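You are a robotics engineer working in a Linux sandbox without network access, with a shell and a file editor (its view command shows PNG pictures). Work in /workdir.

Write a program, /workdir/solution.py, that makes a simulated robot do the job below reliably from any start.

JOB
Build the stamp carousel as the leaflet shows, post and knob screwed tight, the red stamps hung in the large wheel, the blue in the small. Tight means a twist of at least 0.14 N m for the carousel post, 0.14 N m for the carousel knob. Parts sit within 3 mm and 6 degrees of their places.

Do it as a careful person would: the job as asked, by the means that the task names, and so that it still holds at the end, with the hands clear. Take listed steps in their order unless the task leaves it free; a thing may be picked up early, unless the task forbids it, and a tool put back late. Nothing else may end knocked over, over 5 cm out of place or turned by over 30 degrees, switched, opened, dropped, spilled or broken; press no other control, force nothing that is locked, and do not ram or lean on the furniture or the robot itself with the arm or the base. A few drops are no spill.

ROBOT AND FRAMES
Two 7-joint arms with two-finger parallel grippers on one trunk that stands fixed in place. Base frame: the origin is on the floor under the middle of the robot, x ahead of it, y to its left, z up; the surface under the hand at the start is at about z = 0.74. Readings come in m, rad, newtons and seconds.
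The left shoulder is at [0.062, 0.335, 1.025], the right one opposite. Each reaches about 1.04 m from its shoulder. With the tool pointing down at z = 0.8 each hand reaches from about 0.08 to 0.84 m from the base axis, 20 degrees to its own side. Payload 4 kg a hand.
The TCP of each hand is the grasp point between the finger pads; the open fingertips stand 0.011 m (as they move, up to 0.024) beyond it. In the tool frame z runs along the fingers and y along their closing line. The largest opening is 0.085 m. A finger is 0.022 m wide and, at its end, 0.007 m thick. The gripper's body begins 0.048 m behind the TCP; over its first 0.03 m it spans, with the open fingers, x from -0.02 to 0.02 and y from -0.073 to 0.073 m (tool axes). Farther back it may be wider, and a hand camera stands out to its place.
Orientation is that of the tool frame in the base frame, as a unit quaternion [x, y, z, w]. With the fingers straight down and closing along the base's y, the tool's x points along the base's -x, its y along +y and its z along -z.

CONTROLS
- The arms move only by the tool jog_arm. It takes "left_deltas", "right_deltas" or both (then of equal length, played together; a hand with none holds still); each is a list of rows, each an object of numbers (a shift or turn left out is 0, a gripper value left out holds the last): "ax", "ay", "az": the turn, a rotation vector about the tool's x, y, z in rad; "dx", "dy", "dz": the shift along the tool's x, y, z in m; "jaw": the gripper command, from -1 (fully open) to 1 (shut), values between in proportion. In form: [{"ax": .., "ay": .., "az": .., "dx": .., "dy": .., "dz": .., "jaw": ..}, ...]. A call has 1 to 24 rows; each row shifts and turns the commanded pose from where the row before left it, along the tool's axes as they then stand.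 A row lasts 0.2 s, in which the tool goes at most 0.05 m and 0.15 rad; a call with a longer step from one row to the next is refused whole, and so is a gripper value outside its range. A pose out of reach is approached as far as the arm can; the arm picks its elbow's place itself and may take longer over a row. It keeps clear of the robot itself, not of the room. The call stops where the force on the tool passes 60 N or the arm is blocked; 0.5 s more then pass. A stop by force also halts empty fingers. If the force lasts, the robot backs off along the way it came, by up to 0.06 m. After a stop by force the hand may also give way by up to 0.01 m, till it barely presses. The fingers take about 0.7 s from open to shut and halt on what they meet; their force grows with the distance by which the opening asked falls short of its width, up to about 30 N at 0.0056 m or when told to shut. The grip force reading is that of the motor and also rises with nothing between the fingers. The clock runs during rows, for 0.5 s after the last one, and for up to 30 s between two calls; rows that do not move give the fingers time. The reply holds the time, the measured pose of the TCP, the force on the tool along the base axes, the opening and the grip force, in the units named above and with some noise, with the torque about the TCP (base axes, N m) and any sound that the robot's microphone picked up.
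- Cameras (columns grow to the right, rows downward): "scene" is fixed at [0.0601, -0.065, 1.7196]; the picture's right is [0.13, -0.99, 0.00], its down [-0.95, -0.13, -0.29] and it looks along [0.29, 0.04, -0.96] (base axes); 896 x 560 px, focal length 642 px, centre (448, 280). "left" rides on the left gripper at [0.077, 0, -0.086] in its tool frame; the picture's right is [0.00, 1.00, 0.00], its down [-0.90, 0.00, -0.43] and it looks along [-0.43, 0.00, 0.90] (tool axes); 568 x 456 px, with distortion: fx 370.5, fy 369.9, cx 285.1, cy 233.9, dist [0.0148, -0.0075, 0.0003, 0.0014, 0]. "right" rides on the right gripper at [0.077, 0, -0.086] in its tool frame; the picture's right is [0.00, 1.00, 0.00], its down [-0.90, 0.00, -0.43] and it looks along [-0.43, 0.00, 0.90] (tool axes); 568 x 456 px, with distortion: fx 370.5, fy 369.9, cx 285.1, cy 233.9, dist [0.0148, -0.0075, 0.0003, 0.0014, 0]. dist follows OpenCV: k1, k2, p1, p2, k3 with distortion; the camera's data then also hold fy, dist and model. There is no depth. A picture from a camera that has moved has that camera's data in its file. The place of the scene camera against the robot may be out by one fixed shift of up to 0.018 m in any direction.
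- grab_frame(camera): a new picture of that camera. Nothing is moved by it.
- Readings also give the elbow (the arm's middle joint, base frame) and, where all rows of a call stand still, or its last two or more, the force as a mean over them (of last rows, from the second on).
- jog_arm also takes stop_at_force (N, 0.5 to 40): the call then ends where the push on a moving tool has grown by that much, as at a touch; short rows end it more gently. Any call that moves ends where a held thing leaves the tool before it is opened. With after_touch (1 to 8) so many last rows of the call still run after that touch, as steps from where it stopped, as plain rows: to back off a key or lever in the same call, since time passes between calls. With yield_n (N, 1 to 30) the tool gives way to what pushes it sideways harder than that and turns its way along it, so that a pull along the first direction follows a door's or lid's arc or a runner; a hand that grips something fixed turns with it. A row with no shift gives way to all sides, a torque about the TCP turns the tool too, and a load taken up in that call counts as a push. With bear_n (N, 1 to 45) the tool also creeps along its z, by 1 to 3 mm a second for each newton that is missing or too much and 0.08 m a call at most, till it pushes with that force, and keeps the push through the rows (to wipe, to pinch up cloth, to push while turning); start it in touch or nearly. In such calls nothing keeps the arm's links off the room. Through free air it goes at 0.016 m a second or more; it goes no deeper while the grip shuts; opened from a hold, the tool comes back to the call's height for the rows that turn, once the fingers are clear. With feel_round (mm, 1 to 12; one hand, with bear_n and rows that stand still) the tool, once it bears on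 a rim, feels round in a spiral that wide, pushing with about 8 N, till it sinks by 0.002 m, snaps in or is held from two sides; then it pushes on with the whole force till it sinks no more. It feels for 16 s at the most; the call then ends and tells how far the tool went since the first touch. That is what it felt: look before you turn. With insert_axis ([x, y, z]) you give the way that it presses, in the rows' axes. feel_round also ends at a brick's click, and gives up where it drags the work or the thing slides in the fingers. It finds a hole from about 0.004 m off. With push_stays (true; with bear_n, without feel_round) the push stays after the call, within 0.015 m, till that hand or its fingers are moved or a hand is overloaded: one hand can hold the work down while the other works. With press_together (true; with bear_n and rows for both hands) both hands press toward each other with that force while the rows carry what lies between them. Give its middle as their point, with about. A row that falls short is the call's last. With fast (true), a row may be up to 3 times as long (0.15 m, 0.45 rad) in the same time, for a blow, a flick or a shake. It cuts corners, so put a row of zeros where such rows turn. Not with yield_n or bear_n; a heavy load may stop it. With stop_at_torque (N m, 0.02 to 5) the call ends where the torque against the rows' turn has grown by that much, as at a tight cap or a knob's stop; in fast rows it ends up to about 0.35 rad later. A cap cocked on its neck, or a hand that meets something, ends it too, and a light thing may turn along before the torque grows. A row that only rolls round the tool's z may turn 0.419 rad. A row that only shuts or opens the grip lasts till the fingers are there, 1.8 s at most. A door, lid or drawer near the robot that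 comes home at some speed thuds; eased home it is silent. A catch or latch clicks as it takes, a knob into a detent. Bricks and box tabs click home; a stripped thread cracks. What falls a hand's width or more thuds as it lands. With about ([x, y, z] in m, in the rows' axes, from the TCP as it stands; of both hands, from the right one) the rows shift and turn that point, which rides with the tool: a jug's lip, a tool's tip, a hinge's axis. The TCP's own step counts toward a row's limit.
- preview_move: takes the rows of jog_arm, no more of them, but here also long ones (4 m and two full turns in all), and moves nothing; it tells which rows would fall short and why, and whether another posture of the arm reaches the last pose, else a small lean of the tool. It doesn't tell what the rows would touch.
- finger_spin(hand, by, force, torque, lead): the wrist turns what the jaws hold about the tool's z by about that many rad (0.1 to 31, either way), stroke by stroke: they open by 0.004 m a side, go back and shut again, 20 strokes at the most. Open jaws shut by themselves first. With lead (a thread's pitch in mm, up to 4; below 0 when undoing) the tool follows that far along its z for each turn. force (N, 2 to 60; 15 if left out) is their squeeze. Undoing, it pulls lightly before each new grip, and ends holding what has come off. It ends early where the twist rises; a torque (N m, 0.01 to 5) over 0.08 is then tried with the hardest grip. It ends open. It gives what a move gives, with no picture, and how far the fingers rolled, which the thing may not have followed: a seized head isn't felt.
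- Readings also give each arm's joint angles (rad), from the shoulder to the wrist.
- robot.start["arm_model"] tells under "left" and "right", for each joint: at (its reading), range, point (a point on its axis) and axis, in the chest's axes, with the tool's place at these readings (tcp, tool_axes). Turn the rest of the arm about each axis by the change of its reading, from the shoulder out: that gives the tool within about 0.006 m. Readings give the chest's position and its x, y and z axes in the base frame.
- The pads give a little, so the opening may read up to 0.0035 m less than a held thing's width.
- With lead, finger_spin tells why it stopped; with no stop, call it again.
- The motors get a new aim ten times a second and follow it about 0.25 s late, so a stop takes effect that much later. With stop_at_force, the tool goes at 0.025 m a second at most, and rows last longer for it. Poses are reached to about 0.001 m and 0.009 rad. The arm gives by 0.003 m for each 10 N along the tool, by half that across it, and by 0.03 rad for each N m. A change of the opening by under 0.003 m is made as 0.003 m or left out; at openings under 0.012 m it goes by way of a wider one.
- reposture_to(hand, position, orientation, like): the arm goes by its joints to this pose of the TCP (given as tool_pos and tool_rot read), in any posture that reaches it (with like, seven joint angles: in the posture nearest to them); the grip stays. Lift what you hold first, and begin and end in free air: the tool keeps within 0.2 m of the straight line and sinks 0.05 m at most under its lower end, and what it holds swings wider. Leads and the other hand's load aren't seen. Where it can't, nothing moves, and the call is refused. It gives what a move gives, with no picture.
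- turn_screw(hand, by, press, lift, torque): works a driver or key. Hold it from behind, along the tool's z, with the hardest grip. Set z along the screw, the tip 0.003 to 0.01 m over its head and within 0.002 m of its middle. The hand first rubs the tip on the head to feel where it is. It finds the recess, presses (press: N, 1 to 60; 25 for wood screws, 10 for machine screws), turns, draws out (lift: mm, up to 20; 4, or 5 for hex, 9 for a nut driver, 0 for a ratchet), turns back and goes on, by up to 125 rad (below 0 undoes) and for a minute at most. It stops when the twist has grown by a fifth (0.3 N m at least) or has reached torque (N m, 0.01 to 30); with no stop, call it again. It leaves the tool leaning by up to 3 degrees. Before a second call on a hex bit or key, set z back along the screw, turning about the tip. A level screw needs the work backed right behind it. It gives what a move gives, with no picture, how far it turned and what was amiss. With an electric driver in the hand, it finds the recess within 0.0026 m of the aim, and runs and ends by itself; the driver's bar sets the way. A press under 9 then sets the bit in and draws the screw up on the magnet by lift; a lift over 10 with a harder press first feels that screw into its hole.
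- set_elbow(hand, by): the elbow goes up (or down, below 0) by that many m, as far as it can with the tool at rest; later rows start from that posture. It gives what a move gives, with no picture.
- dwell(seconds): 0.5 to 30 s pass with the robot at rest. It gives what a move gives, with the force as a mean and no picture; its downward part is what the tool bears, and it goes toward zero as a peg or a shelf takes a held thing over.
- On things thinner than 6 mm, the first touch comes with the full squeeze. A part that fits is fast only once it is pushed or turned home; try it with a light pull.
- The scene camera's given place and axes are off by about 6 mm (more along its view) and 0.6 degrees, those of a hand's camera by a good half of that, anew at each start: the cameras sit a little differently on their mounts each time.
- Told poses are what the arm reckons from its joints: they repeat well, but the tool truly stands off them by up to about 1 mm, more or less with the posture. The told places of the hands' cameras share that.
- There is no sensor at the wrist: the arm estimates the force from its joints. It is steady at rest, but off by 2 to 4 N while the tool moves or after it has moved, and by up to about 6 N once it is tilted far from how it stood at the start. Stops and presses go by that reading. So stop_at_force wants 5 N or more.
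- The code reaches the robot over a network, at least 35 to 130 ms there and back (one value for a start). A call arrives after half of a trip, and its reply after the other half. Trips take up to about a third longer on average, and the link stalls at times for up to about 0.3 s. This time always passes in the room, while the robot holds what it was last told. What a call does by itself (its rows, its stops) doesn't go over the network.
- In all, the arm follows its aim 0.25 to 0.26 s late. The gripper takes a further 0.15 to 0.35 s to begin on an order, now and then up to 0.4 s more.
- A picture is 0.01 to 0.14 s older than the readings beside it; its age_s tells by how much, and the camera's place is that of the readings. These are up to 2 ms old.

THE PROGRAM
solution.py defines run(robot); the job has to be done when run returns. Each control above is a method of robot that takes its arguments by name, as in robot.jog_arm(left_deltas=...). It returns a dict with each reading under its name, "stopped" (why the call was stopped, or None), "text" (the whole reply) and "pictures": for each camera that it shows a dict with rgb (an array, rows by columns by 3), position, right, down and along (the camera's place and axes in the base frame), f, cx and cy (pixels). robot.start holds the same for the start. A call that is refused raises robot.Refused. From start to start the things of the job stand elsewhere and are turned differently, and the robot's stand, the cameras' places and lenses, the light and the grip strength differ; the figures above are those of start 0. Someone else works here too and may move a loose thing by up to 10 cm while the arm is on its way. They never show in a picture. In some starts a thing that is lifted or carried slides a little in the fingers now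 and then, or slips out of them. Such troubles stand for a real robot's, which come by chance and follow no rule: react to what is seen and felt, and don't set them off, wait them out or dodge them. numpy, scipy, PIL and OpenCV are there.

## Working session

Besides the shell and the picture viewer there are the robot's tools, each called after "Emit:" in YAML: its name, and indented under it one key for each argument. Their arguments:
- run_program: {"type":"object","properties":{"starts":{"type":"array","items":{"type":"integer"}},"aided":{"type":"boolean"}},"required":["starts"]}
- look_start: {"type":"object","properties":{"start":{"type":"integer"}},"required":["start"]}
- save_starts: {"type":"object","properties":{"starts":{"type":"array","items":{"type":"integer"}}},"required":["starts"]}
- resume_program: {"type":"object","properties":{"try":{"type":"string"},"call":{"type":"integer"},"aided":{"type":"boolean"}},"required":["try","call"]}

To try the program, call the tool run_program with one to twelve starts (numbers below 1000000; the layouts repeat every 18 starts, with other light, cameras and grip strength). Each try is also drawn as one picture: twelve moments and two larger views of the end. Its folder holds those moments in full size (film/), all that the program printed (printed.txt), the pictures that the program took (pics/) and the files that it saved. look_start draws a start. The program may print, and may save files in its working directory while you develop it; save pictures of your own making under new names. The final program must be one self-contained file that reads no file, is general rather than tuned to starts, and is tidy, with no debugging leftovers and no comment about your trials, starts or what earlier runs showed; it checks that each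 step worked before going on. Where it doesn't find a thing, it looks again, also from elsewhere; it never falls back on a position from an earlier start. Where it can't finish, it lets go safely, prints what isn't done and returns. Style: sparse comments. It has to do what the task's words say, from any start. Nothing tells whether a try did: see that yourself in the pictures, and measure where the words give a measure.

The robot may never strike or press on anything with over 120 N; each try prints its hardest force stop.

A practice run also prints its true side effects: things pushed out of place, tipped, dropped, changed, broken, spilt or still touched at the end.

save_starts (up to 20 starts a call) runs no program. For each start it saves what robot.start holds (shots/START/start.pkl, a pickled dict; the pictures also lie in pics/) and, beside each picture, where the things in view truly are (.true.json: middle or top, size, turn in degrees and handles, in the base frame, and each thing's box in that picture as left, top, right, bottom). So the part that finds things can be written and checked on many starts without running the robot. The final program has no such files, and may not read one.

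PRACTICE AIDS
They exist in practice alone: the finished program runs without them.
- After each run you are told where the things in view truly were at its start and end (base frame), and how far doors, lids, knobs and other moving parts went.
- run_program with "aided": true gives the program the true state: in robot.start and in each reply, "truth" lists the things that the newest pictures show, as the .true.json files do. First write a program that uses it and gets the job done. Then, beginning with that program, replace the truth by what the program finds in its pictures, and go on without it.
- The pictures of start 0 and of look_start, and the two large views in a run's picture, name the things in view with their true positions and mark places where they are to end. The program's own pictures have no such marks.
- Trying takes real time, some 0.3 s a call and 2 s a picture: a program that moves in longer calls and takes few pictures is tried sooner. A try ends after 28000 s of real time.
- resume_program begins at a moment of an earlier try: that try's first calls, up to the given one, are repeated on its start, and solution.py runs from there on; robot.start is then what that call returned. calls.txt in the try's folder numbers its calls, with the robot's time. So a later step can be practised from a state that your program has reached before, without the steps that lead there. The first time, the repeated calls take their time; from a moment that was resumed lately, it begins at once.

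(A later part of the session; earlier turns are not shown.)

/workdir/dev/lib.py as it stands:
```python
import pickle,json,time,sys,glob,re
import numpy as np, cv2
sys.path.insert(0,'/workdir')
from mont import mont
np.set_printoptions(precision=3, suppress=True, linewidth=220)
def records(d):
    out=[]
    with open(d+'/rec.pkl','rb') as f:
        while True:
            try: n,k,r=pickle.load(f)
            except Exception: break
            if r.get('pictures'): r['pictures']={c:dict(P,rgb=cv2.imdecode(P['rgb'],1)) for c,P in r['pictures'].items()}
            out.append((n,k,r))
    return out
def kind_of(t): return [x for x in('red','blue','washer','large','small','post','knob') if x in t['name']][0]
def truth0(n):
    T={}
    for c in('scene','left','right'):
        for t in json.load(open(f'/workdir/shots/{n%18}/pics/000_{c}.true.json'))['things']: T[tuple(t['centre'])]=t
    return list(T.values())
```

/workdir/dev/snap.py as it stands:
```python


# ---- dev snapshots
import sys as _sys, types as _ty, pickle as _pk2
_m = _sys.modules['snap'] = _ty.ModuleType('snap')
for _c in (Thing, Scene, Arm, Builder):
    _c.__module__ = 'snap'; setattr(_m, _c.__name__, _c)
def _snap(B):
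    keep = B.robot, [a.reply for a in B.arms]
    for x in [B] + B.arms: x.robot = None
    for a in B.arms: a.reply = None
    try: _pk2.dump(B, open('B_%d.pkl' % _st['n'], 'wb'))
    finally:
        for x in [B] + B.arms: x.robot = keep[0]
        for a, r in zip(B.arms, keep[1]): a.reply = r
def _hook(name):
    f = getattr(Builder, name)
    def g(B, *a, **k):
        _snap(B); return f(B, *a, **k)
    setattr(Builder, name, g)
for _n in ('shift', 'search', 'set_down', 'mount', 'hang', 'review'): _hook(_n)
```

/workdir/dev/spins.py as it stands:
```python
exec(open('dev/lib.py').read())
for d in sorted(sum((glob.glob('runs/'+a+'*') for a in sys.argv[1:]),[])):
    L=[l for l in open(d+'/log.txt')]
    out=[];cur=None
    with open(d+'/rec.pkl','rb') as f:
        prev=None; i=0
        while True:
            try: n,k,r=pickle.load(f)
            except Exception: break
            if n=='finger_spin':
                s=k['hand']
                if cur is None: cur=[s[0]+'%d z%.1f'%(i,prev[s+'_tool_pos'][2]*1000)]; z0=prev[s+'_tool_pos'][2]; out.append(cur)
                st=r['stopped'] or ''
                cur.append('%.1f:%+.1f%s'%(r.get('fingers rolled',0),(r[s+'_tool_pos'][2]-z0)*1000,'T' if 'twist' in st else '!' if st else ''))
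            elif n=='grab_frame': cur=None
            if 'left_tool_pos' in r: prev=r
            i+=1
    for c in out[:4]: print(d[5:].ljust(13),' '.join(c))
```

```bash
cd /workdir && ls && wc -l src/*.py && cat build.sh && ls runs | tail -20 && python dev/spins.py 029 | tail -60
```

```text
__pycache__
build.sh
crop.py
dev
mont.py
pics
runs
shots
solution.py
src
start0
t1.py
t2.py
t3.py
t4.py
view
  196 src/1_shapes.py
  250 src/2_vision.py
  188 src/3_arm.py
  161 src/4_scene.py
  499 src/5_job.py
  347 src/6_build.py
 1641 total
#!/bin/bash
cd /workdir
if [ "$1" = final ]; then cat src/*.py | grep -v '#DEV' > solution.py; else cat src/*.py dev/snap.py "$@" dev/rec.py > solution.py; fi
python -m py_compile solution.py && wc -l solution.py
028_start124
028_start125
028_start126
028_start127
028_start128
028_start129
028_start130
028_start213
029_start127
029_start131
029_start132
029_start133
029_start134
029_start135
029_start136
029_start137
029_start138
029_start139
029_start140
029_start141
029_start127  r263 z934.9 2.0:-1.8 3.0:-0.2 3.0:-0.7 3.0:-1.0 3.0:-1.1 3.0:-3.8 3.0:-4.0 3.0:-4.4 1.6:-4.4T 0.0:-4.8T
029_start127  r477 z1008.6 2.0:-1.3 3.0:-2.8 3.0:-0.6 3.0:-0.9 3.0:-4.3 3.0:-2.6 3.0:-2.5 3.0:-5.7 3.0:-5.8 3.0:-6.6 3.0:-7.7 3.0:-5.3 2.4:-7.9T 0.0:-7.8T
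029_start131  r283 z935.4 2.0:-1.9 3.0:-2.3 3.0:-2.4 3.0:-3.0 3.0:-3.6 3.0:-4.0 3.0:-4.4 3.0:-4.7 2.0:-4.7T 0.2:-5.5T
029_start131  l443 z1009.3 1.0:-3.3 3.0:-1.2 3.0:-1.8 3.0:-1.9 3.0:-2.4 3.0:-3.4 3.0:-3.9 3.0:-4.3 3.0:-4.7 3.0:-5.4 3.0:-5.8 3.0:-8.7 3.0:-9.9 0.6:-7.2T 0.0:-8.8T
029_start132  l250 z935.0 1.0:-4.9 3.0:+0.0 3.0:-0.2 3.0:-2.9 3.0:-3.4 3.0:-4.2 3.0:-4.0 3.0:-4.6 3.0:-4.4 0.2:-4.9T 0.3:-4.4T
029_start132  r417 z1006.9 2.0:-0.8 3.0:+1.2 3.0:+0.1 3.0:-0.3 3.0:-0.6 3.0:-1.0 3.0:-1.4 3.0:-2.5 3.0:-2.9 3.0:-3.4 3.0:-3.9 3.0:-4.6 2.4:-4.8T 0.0:-6.2T
029_start133  l243 z936.5 1.0:-2.2 3.0:-2.1 3.0:-2.4 3.0:-3.0 3.0:-4.1 3.0:-4.4 3.0:-4.6 3.0:-5.1 3.0:-5.5 0.2:-5.5T 0.3:-6.1T
029_start133  l404 z1008.7 1.0:-3.1 3.0:-1.3 3.0:-1.8 3.0:-2.2 3.0:-2.5 3.0:-2.9 3.0:-3.2 3.0:-4.2 3.0:-4.4 3.0:-5.3 3.0:-5.8 3.0:-6.3 3.0:-6.7 0.5:-7.1T 0.0:-7.7T
029_start134  r234 z935.5 2.0:-0.4 3.0:-1.2 3.0:-1.8 3.0:-1.6 3.0:-2.2 3.0:-2.8 3.0:-3.4 3.0:-3.8 2.0:-6.7T 0.0:-5.7T
029_start134  r388 z1009.1 2.0:-2.5 3.0:-0.8 3.0:-1.4 3.0:-1.7 3.0:-2.1 3.0:-5.6 3.0:-3.7 3.0:-4.0 3.0:-6.4 3.0:-7.1 3.0:-7.6 3.0:-7.8 2.4:-8.1T 0.0:-8.2T
029_start135  r320 z935.3 2.0:-1.2 3.0:-2.1 3.0:-1.9 3.0:-3.1 3.0:-3.6 3.0:-3.9 3.0:-3.6 3.0:-4.5 2.0:-5.1T 0.3:-4.6T
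029_start135  l476 z1009.3 1.0:-1.1 3.0:-1.4 3.0:-1.8 3.0:-2.6 3.0:-2.9 3.0:-3.1 3.0:-3.9 3.0:-4.6 3.0:-5.3 3.0:-6.1 3.0:-6.4 3.0:-6.6 3.0:-7.3 0.6:-7.8T 0.0:-7.3T
029_start136  l270 z932.9 0.9:-0.3 3.0:-0.9 3.0:-1.4 3.0:-1.9 3.0:-2.2 3.0:-2.8 3.0:-3.2 3.0:-3.8 3.0:-4.7 0.0:-1.7T
029_start136  l432 z1009.9 1.0:-2.2 3.0:-2.2 3.0:-2.6 3.0:-3.1 3.0:-3.8 3.0:-4.6 3.0:-5.0 3.0:-5.7 3.0:-5.8 3.0:-7.1 3.0:-7.4 3.0:-7.5 3.0:-8.2 0.4:-8.1T 0.0:-8.4T
029_start137  r214 z935.3 2.0:-2.3 3.0:+0.2 3.0:-2.6 3.0:-3.2 3.0:-3.2 3.0:-3.6 3.0:-4.8 3.0:-5.1 2.0:-5.4T 0.0:-5.4T
029_start137  r403 z1009.0 2.0:-1.6 3.0:-2.4 3.0:-2.7 3.0:-3.2 3.0:-4.0 3.0:-4.3 3.0:-4.9 3.0:-5.7 3.0:-6.4 3.0:-6.3 3.0:-6.9 3.0:-7.7 2.4:-7.7T 0.0:-7.2T
029_start138  r278 z934.8 2.0:-0.4 3.0:-0.7 3.0:-0.7 3.0:-1.5 3.0:-1.6 3.0:-2.2 3.0:-2.0 3.0:-4.6 1.6:-5.5T 0.0:-4.4T
029_start138  l454 z1009.8 1.0:-2.2 3.0:-2.4 3.0:-2.9 3.0:-3.2 3.0:-4.4 3.0:-4.8 3.0:-5.3 3.0:-6.3 3.0:-6.5 3.0:-7.1 3.0:-7.9 3.0:-8.3 3.0:-9.1 0.4:-8.8T 0.0:-8.4T
029_start139  r319 z935.0 2.0:-2.1 3.0:-0.9 3.0:-1.0 3.0:-1.8 3.0:-2.5 3.0:-2.9 3.0:-3.2 3.0:-4.0 2.0:-4.0T 0.5:-5.2 0.5:-5.2 0.2:-5.1T
029_start139  l478 z1010.8 1.0:-2.8 3.0:-3.7 3.0:-4.1 3.0:-5.0 3.0:-5.1 3.0:-6.3 3.0:-5.9 3.0:-6.9 3.0:-7.5 3.0:-8.0 3.0:-8.4 3.0:-8.8 3.0:-9.6 0.5:-9.8T 0.0:-9.3T
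029_start140  l272 z933.0 0.9:-4.6 3.0:+1.7 3.0:+1.1 3.0:+0.7 3.0:+0.0 3.0:-0.4 3.0:-1.1 3.0:-1.6 3.0:-2.2 0.0:-2.2T 0.0:-2.7T
029_start140  r433 z1008.9 2.0:-1.0 3.0:-1.4 3.0:-2.1 3.0:-2.2 3.0:-2.7 3.0:-3.6 3.0:-3.5 3.0:-4.1 3.0:-5.3 3.0:-5.5 3.0:-5.6 3.0:-8.9 2.4:-6.8T 0.0:-7.3T
029_start141  r236 z935.6 2.0:-2.3 3.0:+0.1 3.0:-2.9 3.0:-3.0 3.0:-2.9 3.0:-4.0 3.0:-4.7 3.0:-4.9 2.0:-5.7T 0.3:-5.5T
029_start141  r418 z1009.6 2.0:-2.4 3.0:-3.2 3.0:-3.4 3.0:-4.5 3.0:-2.5 3.0:-5.4 3.0:-5.6 3.0:-6.6 3.0:-6.9 3.0:-7.7 3.0:-8.2 3.0:-8.9 2.4:-8.8T 0.0:-8.7T
```

```bash
cd /workdir && cat src/1_shapes.py src/2_vision.py
```

```text
"""Builds the stamp carousel: washer, large wheel, red stamps, post, washer, small wheel, blue stamps, knob.

The parts are found by fitting their outlines to the hand cameras' pictures, which also
calibrates the cameras. A pose of a hand is (x, y, z, yaw, tilt); its fingers always close level.
"""
import contextlib
import copy
import functools
import itertools

import cv2
import numpy as np
from scipy.ndimage import gaussian_filter1d
from scipy.spatial.transform import Rotation

log = lambda *a: None #DEV
MM = 0.001
UP = np.array([0.0, 0.0, 1.0])
TABLE = 0.74
MAT_HALF, MAT_THICKNESS, MAT_FROM_BASE = np.array([0.15, 0.30]), 0.009, np.array([-0.02, 0.0, 0.0])
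LEAFLET_WIDTH, LEAFLET_TOP, LEAFLET_LEAN = 0.42, 0.28, np.radians(26)
PEG_HEIGHT = 0.008
PITCH = 1.25  # of the threads, in mm a turn


def stamp_shape(tint, foot):
    return [(tint, [(11, 44), (11, 56), (7, 62)]), ('plain', [(4.5, 17), (4.5, 30), (4.5, 44)]),
            ('plain', [(foot - 1, 0), (foot, 2.5), (foot, 13), (4.5, 17)])]


# Convex pieces of revolution: a tint and a profile of (radius, height) in mm. The first is the one looked for.
SHAPES = {
    'red': stamp_shape('red', 14),
    'blue': stamp_shape('blue', 12),
    'washer': [('brass', [(6, 0), (14, 0), (14, 5)])],
    'knob': [('dark', [(10, 16), (15, 19), (15, 29), (9, 33)]), ('brass', [(8, 0), (8, 16)])],
    'post': [('brass', [(12.5, 50), (12.5, 65)]), ('steel', [(8, 0), (8, 25), (8, 50)]), ('steel', [(8, 65), (8, 76)]),
             ('steel', [(5, 76), (5, 103), (4, 114)])],
    'large': [('light', [(35, 0), (55, 0), (75, 0), (75, 6.5)]), ('steel', [(15, 5), (15, 22)])],
    'small': [('light', [(35, 0), (53, 0), (53, 6.5)]), ('steel', [(15, 5), (15, 22)])],
    'base': [('dark', [(55, 0), (55, 10), (9, 26)]), ('steel', [(9, 26), (9, 80)]),
             ('steel', [(5, 80), (5, 108), (4, 120)])],
    'peg': [('plain', [(10, 0), (10, 8)]), ('plain', [(4, 8), (4, 20)])],
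    'cup': [('plain', [(16, 0), (16, 14)])],
    'mat': [],
}
PARTS = {'large': 1, 'small': 1, 'red': 6, 'blue': 4, 'washer': 2, 'post': 1, 'knob': 1}
NAMES = {'large': 'large wheel', 'small': 'small wheel', 'red': 'red stamp', 'blue': 'blue stamp', 'washer': 'washer',
         'post': 'post', 'knob': 'knob'}
WHEELS = {'large': (75, 60, 6), 'small': (53, 38, 4)}  # radius and slot circle in mm, number of slots
LYING = {'red': (93, 75, 60), 'blue': (91, 75, 60), 'knob': (71, 95, 118, 150, 180), 'post': (85,)}  # degrees of tilt
# How each material differs from its surroundings, in the logarithms of red, green and blue.
TINTS = {'red': (1, -1, 0), 'blue': (-1, 0, 1), 'brass': (0.5, 0.5, -1), 'mat': (-1, 0, 1),
         'light': (0.3, 0.3, 0.4), 'dark': (-0.4, -0.35, -0.25), 'rim': (0, 0, 0), 'plain': (0, 0, 0), 'steel': (0, 0, 0)}
TRUST = {'plain': 0.6, 'steel': 0.15}
VIVID = {'red': 0.3, 'blue': 0.35}  # the least tint of these paints


def turn(vector):
    return Rotation.from_rotvec(vector).as_matrix()


def spin(angle):
    return turn(angle * UP)


def heading(angle):
    return np.array([np.cos(angle), np.sin(angle), 0.0])


def bearing(v):
    return np.arctan2(v[1], v[0])


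def unit(v):
    return v / (np.linalg.norm(v, axis=-1, keepdims=True) + 1e-12)


def wrap(angle, period=2 * np.pi):
    return (angle + period / 2) % period - period / 2


def apart(a, b):
    return np.hypot(a[0] - b[0], a[1] - b[1])


def arc(radius, z, angles):
    """Points in metres and outward normals, side by side."""
    c, s, one = np.cos(angles), np.sin(angles), np.ones(len(angles))
    return np.c_[radius * MM * c, radius * MM * s, z * MM * one, c, s, 0 * one]


def circle(count):
    return np.arange(count) * 2 * np.pi / count


def wheel_edges(radius, pitch, slots):
    side = np.linspace(pitch + 2, radius - 6, 3)
    sector = np.vstack([arc(radius, 6.5, np.linspace(10 / radius, 2 * np.pi / slots - 10 / radius, 16)),
                        arc(5.5, 5, np.linspace(np.pi / 2, 3 * np.pi / 2, 7)) * [1, 1, 1, -1, -1, 1] + [pitch * MM, 0, 0, 0, 0, 0],
                        [(x * MM, k * 5.5 * MM, 5 * MM, 0, -k, 0) for x in side for k in (-1, 1)]])
    rim = np.vstack([(sector.reshape(-1, 3) @ spin(a).T).reshape(-1, 6) for a in circle(slots)])
    return [('rim', rim), ('dark', arc(5.5, 22, circle(16)))]


def mat_edges():
    x, y = MAT_HALF
    return [('mat', np.array([(k * x, v, 0, k, 0, 0) for k in (-1, 1) for v in np.arange(0.01 - y, y, 0.01)]
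                             + [(u, k * y, 0, 0, k, 0) for k in (-1, 1) for u in np.arange(0.01 - x, x, 0.01)]))]


EDGES = {'mat': mat_edges(), **{kind: wheel_edges(*size) for kind, size in WHEELS.items()}}
HULLS = {kind: [np.vstack([arc(r, z, circle(int(32 + r)))[:, :3] for r, z in profile]) for _, profile in pieces]
         for kind, pieces in SHAPES.items()}
CYLINDERS = {kind: MM * np.array([(max(p)[0], p[0][1], p[-1][1]) for _, p in pieces]).reshape(-1, 3)
             for kind, pieces in SHAPES.items()}
MARKS = {kind: MM * np.mean([z for r, z in pieces[0][1] if r == max(pieces[0][1])[0]]) if pieces else 0.0
         for kind, pieces in SHAPES.items()}


class Thing:
    """A part or fixture; its origin is the middle of its underside."""
    riders = ()  # things that are fitted along with it, in its frame

    def __init__(self, kind, o, R=None):
        self.kind, self.o, self.R = kind, np.array(o, float), np.eye(3) if R is None else R
        self.loose = kind in PARTS

    def place(self, points):
        return points @ self.R.T + self.o

    def at(self, height):
        return self.o + height * self.axis

    @property
    def axis(self):
        return self.R[:, 2]

    @property
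    def tilt(self):
        return np.arccos(np.clip(self.R[2, 2], -1, 1))

    @property
    def lying(self):
        return self.kind in LYING and self.tilt > 0.25

    @property
    def yaw(self):
        return bearing(self.R[:, 0])

    @property
    def mark(self):
        return self.at(MARKS[self.kind])

    @property
    def points(self):
        return self.place(np.vstack(HULLS[self.kind]))

    @property
    def bottom(self):
        return self.points[:, 2].min()

    @property
    def top(self):
        return self.points[:, 2].max()

    @property
    def radius(self):
        return CYLINDERS[self.kind][:, 0].max()

    def seen_from(self, p, R):
        return Thing(self.kind, (self.o - p) @ R, R.T @ self.R)

    def shift(self, twist, pivot):
        R = turn(twist[3:])
        self.o, self.R = pivot + R @ (self.o - pivot) + twist[:3], R @ self.R


def solids(things):
    """The things as cylinders: origins, axes, and (radius, bottom, top)."""
    counts = [len(CYLINDERS[t.kind]) for t in things]
    return (np.repeat(np.reshape([t.o for t in things], (-1, 3)), counts, 0),
            np.repeat(np.reshape([t.axis for t in things], (-1, 3)), counts, 0),
            np.vstack([np.zeros((0, 3))] + [CYLINDERS[t.kind] for t in things]))


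def tip_depth(opening):
    return MM * (np.sqrt(57.1 ** 2 - (opening / 2 / MM - 5.6) ** 2) - 32.8)


def finger_boxes(opening):
    """(x0, x1, y0, y1, z0, z1) in the tool frame, in metres."""
    h, t = opening / 2 / MM, tip_depth(opening) / MM
    half = np.array([(-11, 11, h, h + 7, t - 38, t), (-11, 11, h, h + 14, t - 38, t - 7),
                     (-19, 19, h - 2, h + 32, t - 58, t - 36), (-20, 20, 0, max(h + 35, 69), -70, t - 56)])
    return MM * np.vstack([half, half * [1, 1, -1, -1, 1, 1]])


# ---------------------------------------------------------------- pictures

class View:
    """A hand camera's picture. Its pose comes from the tool's, which is told more exactly, and from the calibrated mount."""

    def __init__(self, picture, arm):
        self.rgb = picture['rgb']
        self.arm, self.tool, self.opening = arm, (arm.p, arm.R), arm.opening
        self.f = np.array([picture['f'], picture.get('fy', picture['f'])])
        self.centre = np.array([picture['cx'], picture['cy']]) - 0.5
        self.dist = np.array(picture.get('dist', np.zeros(5)), float)
        self.nudge = np.zeros(6)
        self.update()

    def update(self):
        twist, (p, R), (place, axes) = self.arm.eye + self.nudge, self.tool, self.arm.mount
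        self.C, self.R = p + R @ (place + twist[:3] @ axes), turn(twist[3:]).T @ axes @ R.T
        covered = np.zeros(self.rgb.shape[:2], np.uint8)
        for box in finger_boxes(self.opening):
            corners = np.array(list(itertools.product(*box.reshape(3, 2)))) @ R.T + p
            cv2.fillConvexPoly(covered, cv2.convexHull(self.project(corners).astype(np.int32)), 1)
        covered[[0, -1]] = covered[:, [0, -1]] = 1
        self.clear = cv2.dilate(covered, np.ones((11, 11))) == 0

    def project(self, points):
        c = (points - self.C) @ self.R.T
        x, y = (c[..., :2] / np.maximum(c[..., 2:], 0.01)).T
        k1, k2, p1, p2, k3 = self.dist
        r = np.minimum(x * x + y * y, 2.0)
        gain = 1 + r * (k1 + r * (k2 + r * k3))
        bent = [x * gain + 2 * p1 * x * y + p2 * (r + 2 * x * x), y * gain + p1 * (r + 2 * y * y) + 2 * p2 * x * y]
        return np.stack(bent, -1) * self.f + self.centre

    def sees(self, points):
        u, v = np.clip(self.project(points), 0, np.array(self.clear.shape[::-1]) - 1).astype(int).T
        return self.clear[v, u] & ((points - self.C) @ self.R[2] > 0.03)

    def plan(self, tint, z, corner, size, cell):
        """One tint as seen on the level plane z, rows along x and columns along y, and where it is seen."""
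        K = np.array([[self.f[0], 0, self.centre[0]], [0, self.f[1], self.centre[1]], [0, 0, 1]])
        H = K @ self.R @ np.c_[[0, cell, 0], [cell, 0, 0], np.r_[corner, z] - self.C]
        shape = tuple(int(s / cell) for s in size[::-1])
        layers = np.dstack([np.log(self.rgb + np.float32(12)) @ np.float32(TINTS[tint]), self.clear.astype(np.float32)])
        flat = cv2.warpPerspective(layers, H, shape, flags=cv2.INTER_LINEAR | cv2.WARP_INVERSE_MAP, borderMode=cv2.BORDER_REPLICATE)
        ahead = H[2, 0] * np.arange(shape[0]) + H[2, 1] * np.arange(shape[1])[:, None] + H[2, 2] > 0.03
        return flat[..., 0], (flat[..., 1] > 0.99) & ahead


def outline(view, thing):
    """Yields stretches of the outline: points, their outward normals in the picture, tint, piece."""
    for piece, hull in enumerate(HULLS[thing.kind]):
        if piece == 0 and thing.kind in WHEELS:
            continue
        points = thing.place(hull)
        uv = view.project(points)
        order = cv2.convexHull(uv.astype(np.float32), returnPoints=False)[:, 0]
        order = np.r_[order, order[0]]
        steps = np.diff(uv[order], axis=0)
        run = np.r_[0, np.cumsum(np.hypot(*steps.T))]
        marks = np.linspace(0, run[-1], int(np.clip(run[-1] / 3, 8, 120)), endpoint=False)
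        side = np.minimum(np.searchsorted(run, marks, 'right'), len(steps)) - 1
        yield (np.stack([np.interp(marks, run, c) for c in points[order].T], 1), unit(steps[side, ::-1] * [1, -1]),
               SHAPES[thing.kind][piece][0], piece)
    for piece, (tint, edge) in enumerate(EDGES.get(thing.kind, [])):
        points, normals = thing.place(edge[:, :3]), edge[:, 3:] @ thing.R.T
        far = (tint == 'dark') | ((unit(view.C - points) * normals).sum(1) < 0.03)
        points, normals = points[far], normals[far]
        along = view.project(points + 1e-4 * np.cross(thing.axis, normals)) - view.project(points)
        yield points, unit(along[:, ::-1] * [-1, 1]), tint, piece


def hidden(points, camera, origins, axes, sizes, margin):
    """For each point and cylinder, whether the cylinder stands between the point and the camera."""
    start, way = points[:, None] - origins, (camera - points)[:, None]
    height, climb = (start * axes).sum(2), (way * axes).sum(2) + 1e-12
    start, way = start - height[..., None] * axes, way - climb[..., None] * axes
    ends = (sizes[:, 1] - margin / 2 - height) / climb, (sizes[:, 2] + margin / 2 - height) / climb
    near, far = np.maximum(np.minimum(*ends), 0), np.minimum(np.maximum(*ends), 1)
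    closest = np.clip(-(start * way).sum(2) / ((way * way).sum(2) + 1e-12), near, far)
    return (near < far) & (np.linalg.norm(start + closest[..., None] * way, axis=2) < sizes[:, 0] + margin)


def find_edges(view, uv, normals, tints, reach):
    """Searches along the normals; gives each edge's offset in pixels and its strength from 0 to 1."""
    steps = np.arange(-reach - 4, reach + 4.01, 0.5)
    profile = 0.0
    for side in (-1, 0, 1):
        grid = ((uv + side * normals[:, ::-1] * [1, -1])[:, None] + steps[:, None] * normals[:, None]).astype(np.float32)
        profile = profile + cv2.remap(view.rgb, grid, None, cv2.INTER_LINEAR, borderMode=cv2.BORDER_REPLICATE) / 3
    fall = -gaussian_filter1d(np.log(profile + 12), 2, axis=1, order=1)
    score = np.where(tints.any(1)[:, None], (fall * tints[:, None]).sum(2), 0.6 * np.linalg.norm(fall, axis=2))
    rows = np.arange(len(uv))
    best = np.argmax(score * np.exp(-0.5 * (steps / reach) ** 2) * (abs(steps) <= reach), 1)
    slope = gaussian_filter1d(profile, 2, axis=1, order=1)
    slope = (slope * unit(slope[rows, best])[:, None]).sum(2)
    window = np.clip(best[:, None] + np.arange(-3, 4), 1, len(steps) - 2)
    peak = window[rows, np.argmax(slope[rows[:, None], window], 1)]
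    a, b, c = (slope[rows, peak + k] for k in (-1, 0, 1))
    offset = steps[peak] + 0.25 * np.clip((a - c) / np.minimum(a - 2 * b + c, -1e-6), -1, 1)
    return offset, np.clip((score[rows, best] - 0.008) / 0.02, 0, 1) * (b >= a) * (b >= c)


class Match:
    """The edges found within reach (mm) of a thing's outline in one view."""

    def __init__(self, view, thing, others, reach):
        self.view, self.thing, self.shown = view, thing, 0.0
        if thing.kind != 'mat' and not 0.03 < (thing.mark - view.C) @ view.R[2] < 0.6:
            return
        stretches = list(outline(view, thing))
        points, normals = (np.vstack([s[k] for s in stretches]) for k in (0, 1))
        counts = [len(s[0]) for s in stretches]
        piece = np.repeat([s[3] for s in stretches], counts)
        keep = view.sees(points) & (np.linalg.norm(points - view.C, axis=1) < 0.6)
        if keep.sum() < 8:
            return
        own = hidden(points, view.C, *solids([thing]), 0.7 * MM) & (piece[:, None] != np.arange(len(SHAPES[thing.kind])))
        keep &= ~(own[:, 1:] if thing.kind in WHEELS else own).any(1)
        keep[keep] = ~hidden(points[keep], view.C, *solids(others), 2 * MM).any(1)
        if keep.sum() < 8:
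            return
        self.shown = max(keep[piece == 0].mean(), 0.01)
        self.points, self.normals, self.piece = points[keep], normals[keep], piece[keep]
        self.trust = np.repeat([TRUST.get(s[2], 1.0) for s in stretches], counts)[keep]
        tints = np.repeat([TINTS[s[2]] for s in stretches], counts, 0)[keep]
        self.reach = max(2, round(reach * MM * view.f[0] / np.linalg.norm(self.points - view.C, axis=1).mean()))
        self.offset, self.strength = find_edges(view, view.project(self.points), self.normals, tints, self.reach)

    def gradient(self, pivot):
        """How the outline moves along its normals, in pixels, for a twist of the thing about the pivot."""
        c = (self.points - self.view.C) @ self.view.R.T
        n = self.normals * self.view.f
        g = (np.c_[n, -(n * c[:, :2]).sum(1) / c[:, 2]] / c[:, 2:]) @ self.view.R
        return np.c_[g, np.cross(self.points - pivot, g)]


def match(thing, views, others, reach):
    group = [thing] + [Thing(t.kind, thing.place(t.o)) for t in thing.riders]
    matches = (Match(view, t, [o for o in others + group if o is not t], reach) for t in group for view in views)
    return [m for m in matches if m.shown > 0]


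def support(matches):
    """The share of the outline that lies on edges."""
    hits = sum(m.trust @ (m.strength * np.exp(-(m.offset / m.reach) ** 2)) for m in matches)
    return hits / (sum(m.trust.sum() for m in matches) + 10)


def solve(J, matches, so_far):
    """A robust step for unknowns of unit prior spread."""
    offset = np.concatenate([m.offset for m in matches])
    weight = np.concatenate([m.strength * m.trust for m in matches])
    reach = np.concatenate([np.full(len(m.offset), m.reach) for m in matches])
    step = np.zeros(len(so_far))
    for share in (1, 0.65, 0.45, 0.3):
        w = weight / (1 + ((offset - J @ step) / (share * reach)) ** 2) ** 2
        step = np.linalg.solve((J.T * w) @ J + np.eye(len(step)), J.T @ (w * offset) - so_far)
    return step


def slack(xy=0.0, z=0.0, tilt=0.0, yaw=0.0):
    return np.diag([xy, xy, z, tilt, tilt, yaw])


TIPPED = slack(xy=0.005, z=0.003, tilt=0.15, yaw=0.15)


def standing(kind):
    return slack(xy=0.005, yaw=0.1 * (kind in EDGES))


def fit(thing, views, others, freedom, reaches, pivot=None):
    """A copy of the thing moved onto the edges, with its support and the share of it that is in view."""
    thing, so_far = copy.copy(thing), np.zeros(freedom.shape[1])
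    pivot = thing.mark if pivot is None else pivot
    for reach in reaches:
        matches = match(thing, views, others, reach)
        if matches:
            step = solve(np.vstack([m.gradient(pivot) for m in matches]) @ freedom, matches, so_far)
            so_far += step
            thing.shift(freedom @ step, pivot)
    matches = match(thing, views, others, 1.2)
    thing.support, thing.shown = support(matches), sum(m.shown for m in matches if m.thing is thing)
    return thing


def refit(thing, views, others, shifts=()):
    """Like fit, for a part that rests as before; it also tries from the given shifts and, for a wheel, turned."""
    turns = np.arange(-4, 4) * np.pi / 4 / WHEELS[thing.kind][2] if thing.kind in WHEELS else [0]
    freedom = slack(xy=0.002, yaw=0.08 * (thing.kind in WHEELS or thing.tilt > 0.25))
    best = fit(thing, views, others, freedom, (3, 2, 1.2))
    for shift in (np.zeros(2), *shifts):
        if best.support > 0.62 and (shift.any() or thing.kind not in WHEELS):
            break
        for angle in turns:
            start = copy.copy(thing)
            start.shift(np.r_[shift[:2], 0, 0, 0, angle], thing.mark)
            seen = fit(start, views, others, freedom, (5, 3, 1.2))
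            best = seen if seen.support > best.support + 0.015 else best
    return best


def nearest_views(views, point, count):
    return sorted(views, key=lambda v: np.linalg.norm(v.C - point) + (not v.sees(point[None])[0]))[:count]


def calibrate(arm, views, things, reaches):
    """Adjusts the arm's camera and the things' places together."""
    spread = np.r_[np.repeat([0.004, 0.008], 3), np.tile(np.repeat([0.0003, 0.0006], 3), len(views)),
                   np.concatenate([np.diag(standing(t.kind)) for t in things])]
    first = 6 + 6 * len(views)
    so_far = np.r_[arm.eye, np.concatenate([v.nudge for v in views]), np.zeros(6 * len(things))] / (spread + 1e-12)
    for reach in reaches:
        rows, matches = [], []
        for i, thing in enumerate(things):
            for m in match(thing, views, [t for t in things if t is not thing], reach):
                J, k = np.zeros((len(m.points), len(spread))), 6 + 6 * views.index(m.view)
                J[:, first + 6 * i:first + 6 * i + 6] = m.gradient(thing.o)
                J[:, :6] = J[:, k:k + 6] = -(m.gradient(m.view.C).reshape(-1, 3) @ m.view.R.T).reshape(-1, 6)
                rows.append(J * spread)
                matches.append(m)
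        step = solve(np.vstack(rows), matches, so_far)
        so_far += step
        step = step * spread
        arm.eye = arm.eye + step[:6]
        for view, nudge in zip(views, step[6:first].reshape(-1, 6)):
            view.nudge += nudge
            view.update()
        for thing, twist in zip(things, step[first:].reshape(-1, 6)):
            thing.shift(twist, thing.o)


def round_spots(view, kind, ground):
    """Discs of the kind's tint and size in the picture: (score, point)."""
    tint, radius, z = SHAPES[kind][0][0], CYLINDERS[kind][0, 0], ground + MARKS[kind]
    cell, corner = max(radius / 18, 0.0016), view.C[:2] - 0.42
    flat, seen = view.plan(tint, z, corner, (0.84, 0.84), cell)
    gx, gy = np.gradient(cv2.GaussianBlur(flat, None, 1.4))
    gain = seen / np.sqrt(gx ** 2 + gy ** 2 + np.float32(0.04) ** 2)
    n = int(radius / cell) + 4
    x, y = np.mgrid[-n:n + 1, -n:n + 1]
    r = np.hypot(x, y) + 1e-6
    ring = np.exp(-0.5 * (r - radius / cell - 0.4) ** 2)
    ring /= ring.sum()
    score = -cv2.filter2D(gx * gain, -1, ring * x / r) - cv2.filter2D(gy * gain, -1, ring * y / r)
    score *= cv2.GaussianBlur(flat, None, 2) > VIVID.get(tint, -np.inf)
    peaks = np.argwhere((score > 0.3) & (score == cv2.dilate(score, np.ones((n, n)))))
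    return [(score[i, j], np.r_[corner + cell * np.array([i, j]), z]) for i, j in peaks]
```

```bash
cd /workdir && cat src/3_arm.py src/4_scene.py
```

```text
# ---------------------------------------------------------------- arms

TIP, PLAY = 0.024, 0.012  # the gripping fingertips beyond the TCP; what the fingers open by


class Mishap(Exception):
    """A step went wrong and may be tried again."""


def frame(pose):
    """Tool axes. At yaw 0 the camera is on the robot's side; a positive tilt lifts it."""
    return spin(pose[3]) @ turn([0, np.pi + pose[4], 0])


def pose_at(point, in_tool, yaw, tilt):
    """The pose that brings a point of the tool frame to a point of the room."""
    return np.r_[point - frame([0, 0, 0, yaw, tilt]) @ in_tool, yaw, tilt]


def raised(pose, by):
    return pose + [0, 0, by, 0, 0]


def backed(pose, by):
    return pose - np.r_[by * frame(pose)[:, 2], 0, 0]


def level(pose, z):
    return raised(pose, z - pose[2])


def between(start, path, stride, swing):
    for goal in path:
        gap = goal - start
        count = int(np.ceil(max(np.linalg.norm(gap[:3]) / stride, np.hypot(*gap[3:]) / swing, 1)))
        yield from np.linspace(start, goal, count + 1)[1:]
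        start = goal


def yaws_like(yaw, period):
    """All yaws that a wrist might have which equal the given one but for whole periods."""
    return yaw % period + period * np.arange(-int(7 / period) - 1, int(7 / period) + 1)


def jaw(opening):
    return float(np.clip(1 - opening / 0.0425, -1, 1))


class Arm:
    WRIST, REACH = 0.31, 0.715
    POSTURE = [-0.335, 0.12, 0.176, 1.62, -0.02, 1.4, 1.758]

    def __init__(self, robot, side):
        self.robot, self.side, self.sign = robot, side, 1 if side == 'left' else -1
        self.shoulder = np.add(robot.start['chest position'], robot.start['arm_model'][side]['point'][1])
        self.home = np.array([0.38, 0.50 * self.sign, 1.08, 1.9 * self.sign, 0.0])
        self.held = self.hold = None  # the part in the fingers and its pose in the tool frame
        self.taken_at = self.taken_from = self.gripped = None  # on taking it: the hand's pose, the part's height, the opening
        self.read(robot.start, resync=True)
        camera = robot.start['pictures'][side]
        axes = Rotation.from_matrix(np.array([camera[k] for k in ('right', 'down', 'along')])).as_matrix()
        self.mount, self.eye = ((camera['position'] - self.p) @ self.R, axes @ self.R), np.zeros(6)  # as told, and its error

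    def read(self, reply, resync=False):
        self.p = np.array(reply[self.side + '_tool_pos'])
        self.R = Rotation.from_quat(reply[self.side + '_tool_rot']).as_matrix()
        self.opening, self.joints = reply[self.side + '_opening'], reply[self.side + '_joint angles']
        self.reply = reply #DEV
        if resync:
            # The last joint tells which full turn the yaw is on.
            yaw = bearing(self.p - self.WRIST * self.R[:, 2] - self.shoulder) + self.sign * (np.pi - self.joints[6])
            yaw += wrap(bearing(self.R[:, 1]) - np.pi / 2 - yaw)
            self.pose, self.aim = np.r_[self.p, yaw, np.arctan2(self.R[2, 0], -self.R[2, 2])], self.R
        if self.held:
            self.take(self.held, self.hold)
        return reply

    @property
    def dropped(self):
        return self.held is not None and self.opening < 0.006

    def take(self, thing, hold):
        self.held, self.hold = thing, hold
        thing.o, thing.R = self.p + self.R @ hold.o, self.R @ hold.R

    def rows(self, poses):
        p, R, rows = self.pose[:3], self.aim, []
        for pose in poses:
            step = np.r_[(pose[:3] - p) @ R, Rotation.from_matrix(R.T @ frame(pose)).as_rotvec()]
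            rows.append(dict(zip(('dx', 'dy', 'dz', 'ax', 'ay', 'az'), map(float, step))))
            p, R = pose[:3], frame(pose)
        return rows

    def send(self, rows, **options):
        return self.robot.jog_arm(**{self.side + '_deltas': rows}, **options)

    def jog(self, poses, opening=None, **options):
        """Plays the poses; tells whether the hand got to the last."""
        rows = self.rows(poses)
        if opening is not None:
            rows[0]['jaw'] = jaw(opening)
        reply = self.read(self.send(rows, **options))
        self.pose, self.aim = poses[-1], frame(poses[-1])
        miss = np.linalg.norm(self.p - self.pose[:3])
        arrived = not reply['stopped'] and miss < 0.005 and np.abs(self.R - self.aim).max() < 0.04
        if 'left the tool' in (reply['stopped'] or ''):
            reply = self.robot.dwell(seconds=2)
        if not arrived or (miss > 0.002 and not options):
            log('      short', self.side, poses[-1], (self.p - self.pose[:3]) * 1000, reply[self.side + '_force'], (reply['stopped'] or '')[:75]) #DEV
            self.read(reply, resync=True)
        self.check_grip()
        return arrived

    def check_grip(self):
        if self.dropped:
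            raise Mishap('the %s slipped out of the fingers' % NAMES[self.held.kind])
        if self.held and self.opening < self.gripped - 0.0015:
            self.gripped = self.opening
            raise Mishap('the %s slid in the fingers' % NAMES[self.held.kind])

    def move(self, *path, stride=0.045, opening=None, **options):
        poses = [pose for a, b in zip((self.pose, *path), path) for pose in (*between(a, [b], stride, 0.135), b)]
        return all(self.jog(poses[i:i + 24], opening, **options) for i in range(0, len(poses), 24))

    def creep(self, *path, stride=0.005):
        return self.move(*path, stride=stride, stop_at_force=8)

    def can(self, *path):
        rows = self.rows(between(self.pose, path, 0.5, 1.2))
        try:
            return 'every row is in reach' in self.robot.preview_move(**{self.side + '_deltas': rows})
        except self.robot.Refused:
            return False

    def wrist(self, pose):
        return pose[:3] + self.WRIST * (np.cos(pose[4]) * UP + np.sin(pose[4]) * heading(pose[3])) - self.shoulder

    def stretch(self, pose):
        return abs(np.linalg.norm(self.wrist(pose)) - 0.485) / (self.REACH - 0.485)

    def strain(self, pose):
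        """A rough measure of how hard the pose is to reach; above 1 it is not worth trying."""
        return max(self.stretch(pose), abs(self.sign * (pose[3] - bearing(self.wrist(pose))) - 3.0) / 2.9)

    def drawn_in(self, pose):
        """The pose, brought toward the shoulder as far as reaching it needs."""
        wrist = self.wrist(pose)
        excess = np.hypot(*wrist[:2]) - np.sqrt(self.REACH ** 2 - wrist[2] ** 2)
        return pose - np.r_[max(excess, 0) * unit(wrist[:2]), 0, 0, 0]

    def unwind(self):
        """Takes the usual posture with the hand at home."""
        with contextlib.suppress(self.robot.Refused):
            self.read(self.robot.reposture_to(hand=self.side, position=self.home[:3].tolist(), like=self.POSTURE,
                                              orientation=Rotation.from_matrix(frame(self.home)).as_quat().tolist()), resync=True)
        log('unwound', self.side, self.pose, self.joints) #DEV

    def settle(self, pose):
        """Gets to the pose in spite of the joints' friction, by coming down on it anew."""
        self.move(pose, stride=0.01)
        for _ in range(5):
            if apart(self.p, pose) < 0.4 * MM:
                break
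            aim = self.pose + 0.7 * np.r_[pose[:2] - self.p[:2], 0, 0, 0]
            self.jog([raised(aim, 0.005), raised(aim, 0.005), aim])

    def feel(self, radius):
        """Bears down and feels round for a hole, then eases off sideways."""
        self.read(self.send([{}], bear_n=8, feel_round=radius), resync=True)
        log('   felt', self.p, self.reply[self.side + '_force']) #DEV
        self.read(self.send([{}] * 5, yield_n=3), resync=True)
        log('   eased', self.p, self.reply[self.side + '_force']) #DEV

    def twist(self, angle, torque, force=15):
        """Turns what is between the fingers; gives the angle rolled and whether the torque was reached."""
        reply = self.robot.finger_spin(hand=self.side, by=angle, force=force, torque=torque, lead=np.sign(angle) * PITCH)
        self.read(reply, resync=True)
        log('   spun', reply.get('fingers rolled'), reply.get('strokes'), self.p, self.opening, reply['stopped']) #DEV
        self.check_grip()
        return abs(reply['fingers rolled']), 'twist' in (reply['stopped'] or '')

    def grip(self, opening):
        self.read(self.send([{'jaw': jaw(opening)}]))

    def look(self):
        return View(self.robot.grab_frame(camera=self.side)['pictures'][self.side], self)


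# ---------------------------------------------------------------- the scene

AROUND = [0.005 * heading(a) for a in circle(5)]


@functools.lru_cache
def hand_points(opening):
    """The gripper, camera and wrist as points in the tool frame."""
    body = MM * np.array([(-28, 28, -70, 70, -100, -70), (-60, -30, -22, 22, -122, -76), (58, 102, -19, 19, -118, -76),
                          (30, 80, -50, 50, -166, -136)])
    grids = [itertools.product(*(np.linspace(a, b, int(abs(b - a) / step) + 2) for a, b in box.reshape(3, 2)))
             for boxes, step in ((finger_boxes(opening), 0.007), (body, 0.012)) for box in boxes]
    wrist = [arc(42 if z > -240 else 58, z, circle(24))[:, :3] for z in range(-370, -90, 12)]
    return np.vstack([list(itertools.chain(*grids))] + wrist)


class Scene:
    def __init__(self, base):
        self.base, self.mat = base, Thing('mat', base.o + MAT_FROM_BASE)
        self.things, self.leaflet, self.lost_at = [base], None, None

    def loose(self, *kinds):
        return [t for t in self.things if t.loose and t.kind in (kinds or PARTS)]

    def missing(self, kind):
        return PARTS[kind] - sum(t.kind == kind for t in self.things)

    @property
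    def complete(self):
        return not any(map(self.missing, PARTS))

    def forget(self, thing):
        self.things.remove(thing)
        self.lost_at = thing.mark

    def without(self, *things):
        return [t for t in self.things if t not in things]

    def inset(self, points):
        """How far inside the mat's edge the points are."""
        return (MAT_HALF - abs((points - self.mat.o) @ self.mat.R)[..., :2]).min(-1)

    def floor(self, points):
        return self.mat.o[2] - MAT_THICKNESS * (self.inset(points) < 0)

    def leaflet_gap(self, points):
        if self.leaflet is None:
            return np.ones(np.shape(points)[:-1])
        local = (points - self.leaflet[0]) @ self.leaflet[1]
        return np.max([local[..., 2] * np.sin(LEAFLET_LEAN) - local[..., 0] * np.cos(LEAFLET_LEAN) - 0.002,
                       abs(local[..., 1]) - LEAFLET_WIDTH / 2 - 0.03, local[..., 2] - LEAFLET_TOP], 0)

    def gap(self, points, cylinders):
        """The least distance from the points to any thing, up to 3 cm."""
        origins, axes, sizes = cylinders
        middle, reach = origins + axes * sizes[:, 1:].mean(1, keepdims=True), np.hypot(sizes[:, 0], sizes[:, 2] - sizes[:, 1])
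        near = np.maximum(points.min(0) - middle, middle - points.max(0)).max(1) < reach + 0.03
        offset = points[:, None] - origins[near]
        height, (radius, bottom, top) = (offset * axes[near]).sum(2), sizes[near].T
        radial = np.sqrt(np.maximum((offset * offset).sum(2) - height ** 2, 0)) - radius
        distance = np.hypot(np.maximum(radial, 0), np.maximum(np.maximum(bottom - height, height - top), 0))
        return min(distance.min(initial=0.03), self.leaflet_gap(points).min())

    def gaps(self, poses, opening, hold=None, ignore=(), height=-0.002):
        """The clearance of a hand and what it holds, pose by pose; none if they are not that high over the floor."""
        shape, cylinders = hand_points(round(opening, 3)), solids(self.without(*ignore))
        shape = shape if hold is None else np.vstack([shape, hold.points])
        for pose in poses:
            points = shape @ frame(pose).T + pose[:3]
            yield self.gap(points, cylinders) if (points[:, 2] - self.floor(points)).min() > height else 0.0

    def off_floor(self, pose):
        """The pose, raised as far as the fingertips need to stay off the floor."""
        tips = pose[:3] + TIP * frame(pose)[:, 2]
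        return raised(pose, max(0.0, self.floor(tips) + 0.0012 + 0.011 * abs(np.sin(pose[4])) - tips[2]))

    def find_leaflet(self, views):
        """Its lower edge is the straight line behind the mat where the wood ends."""
        cell, table = 0.002, self.mat.o[2] - MAT_THICKNESS
        corner = self.mat.o[:2] + [MAT_HALF[0] + 0.008, -0.45]
        plans = [view.plan('mat', table, corner, (0.16, 0.9), cell) for view in views]
        edge = sum(seen * np.tanh(np.gradient(cv2.GaussianBlur(flat, None, 1), axis=0) / 0.05) for flat, seen in plans)
        edge = (edge / (sum(seen for _, seen in plans) + 0.5)).astype(np.float32)
        lines = []
        for slope in np.arange(-0.3, 0.3, 0.005):
            shear = np.array([[1, 0, 0], [slope, 1, -slope * edge.shape[1] / 2]])
            line = cv2.warpAffine(edge, shear, edge.shape[::-1], flags=cv2.INTER_LINEAR | cv2.WARP_INVERSE_MAP)
            line = cv2.blur(line, (int(LEAFLET_WIDTH / cell), 1), borderType=cv2.BORDER_CONSTANT)
            i, j = np.unravel_index(line.argmax(), line.shape)
            lines.append((line[i, j], i + slope * (j - edge.shape[1] / 2), j, slope))
        score, i, j, slope = max(lines)
        if score > 0.2:
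            self.leaflet = np.r_[corner + cell * np.array([i, j]), table], spin(-np.arctan(slope))

    def guesses(self, kind, view, spot, tilts):
        """The resting poses that would show the part at this spot of the view."""
        for tilt, ground in itertools.product(tilts, self.mat.o[2] - np.array([0, MAT_THICKNESS])):
            yaws = circle(8) / WHEELS[kind][2] if kind in WHEELS else circle(16 if 0 < tilt < 180 else 1)
            for yaw, rest in itertools.product(yaws, (0, PEG_HEIGHT) if kind == 'washer' else (0,)):
                thing = Thing(kind, np.zeros(3), spin(yaw) @ turn([0, np.radians(tilt), 0]))
                z = ground + rest - thing.bottom + thing.mark[2]
                thing.o = view.C + (spot - view.C) * (z - view.C[2]) / (spot[2] - view.C[2]) - thing.mark
                if abs(self.floor(np.array([thing.o, thing.mark])) - ground).min() < MM or abs(self.inset(thing.o)) < 0.006:
                    yield thing

    def identify(self, kind, view, spot, views):
        """The best pose for a part seen at this spot, upright or else tipped."""
        others, views = self.without(), [view] + nearest_views([v for v in views if v is not view], spot, 4)

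        def best(guesses, count, freedom):
            ranked = sorted((t for t in guesses if not self.overlaps(t, others)), key=lambda t: -support(match(t, views[:3], others, 3)))
            return [fit(t, views, others, freedom, (5, 3, 1.5)) for t in ranked[:count]]
        fits = best(self.guesses(kind, view, spot, [0]), 2, standing(kind))
        if max((t.support for t in fits), default=0) < 0.6:
            tipped = best(self.guesses(kind, view, spot, LYING.get(kind, [0])), 6, TIPPED)
            fits += [t for t in tipped if t.tilt > 0.04 and self.floor(t.points).min() - 0.004 < t.bottom < self.floor(t.points).max() + 0.011]
        return max(fits, key=lambda t: t.support - 0.08 * (t.tilt > 0.01), default=None)

    def overlaps(self, thing, others):
        size, others = CYLINDERS[thing.kind][0, 0], [t for t in others if t.kind not in ('peg', 'cup')]
        core = thing.at(np.linspace(0, CYLINDERS[thing.kind].max(0)[2], 10)[1:-1, None])
        return (any(np.linalg.norm(t.mark - thing.mark) < 0.7 * (size + CYLINDERS[t.kind][0, 0]) for t in others)
                or self.gap(core, solids([t for t in others if t.kind != 'base'])) == 0)

    def detect(self, views, least=0.45):
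        """Looks for the parts that are not accounted for."""
        for kind in filter(self.missing, PARTS):
            spots = sorted(((*spot, view) for view in views for spot in round_spots(view, kind, self.mat.o[2])), key=lambda s: -s[0])
            found, tried = [], []
            for _, spot, view in spots:
                known = solids([t for t in self.things + found if t.kind == kind or not (kind in VIVID or t.kind == 'peg')])
                behind = spot + (spot - view.C) * (spot[2] - TABLE) / (view.C[2] - spot[2])
                if (self.inset(spot) < -0.25 or self.leaflet_gap(spot) < 0 or any(apart(spot, s) < 0.004 for s in tried)
                        or hidden(behind[None], view.C, *known, MM).any()):
                    continue
                tried.append(spot)
                thing = self.identify(kind, view, spot, views)
                log('   try', kind, round(_, 2), spot, thing and (thing.o, round(np.degrees(thing.tilt)), round(float(thing.support), 2), round(float(thing.shown), 1))) #DEV
                if thing and thing.support > least and self.leaflet_gap(thing.mark) > 0.002 and not self.overlaps(thing, self.things):
                    rivals = [t for t in found if self.overlaps(thing, [t])]
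                    found = [t for t in found if t not in rivals] + [max(rivals + [thing], key=lambda t: t.support)]
                if len(tried) - len(found) > 6 or sum(t.support > 0.6 for t in found) >= self.missing(kind):
                    break
            self.things += sorted(found, key=lambda t: -t.support)[:self.missing(kind)]

    def refresh(self, views):
        """Follows loose parts that have shifted and forgets those that are gone; tells whether all are still there."""
        count = len(self.things)
        for thing in self.loose():
            near, others = nearest_views(views, thing.mark, 3), self.without(thing)
            matches = match(thing, near, others, 2.5)
            if sum(m.shown for m in matches) > 0.7 and support(matches) < 0.4:
                seen = refit(thing, near, others, AROUND)
                log('   refresh', thing.kind, thing.o, (seen.o - thing.o) * 1000, round(support(matches), 2), round(seen.support, 2), round(seen.shown, 2)) #DEV
                if seen.support > 0.55:
                    thing.o, thing.R = seen.o, seen.R
                elif seen.support < 0.33:
                    self.forget(thing)
        return len(self.things) == count
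```

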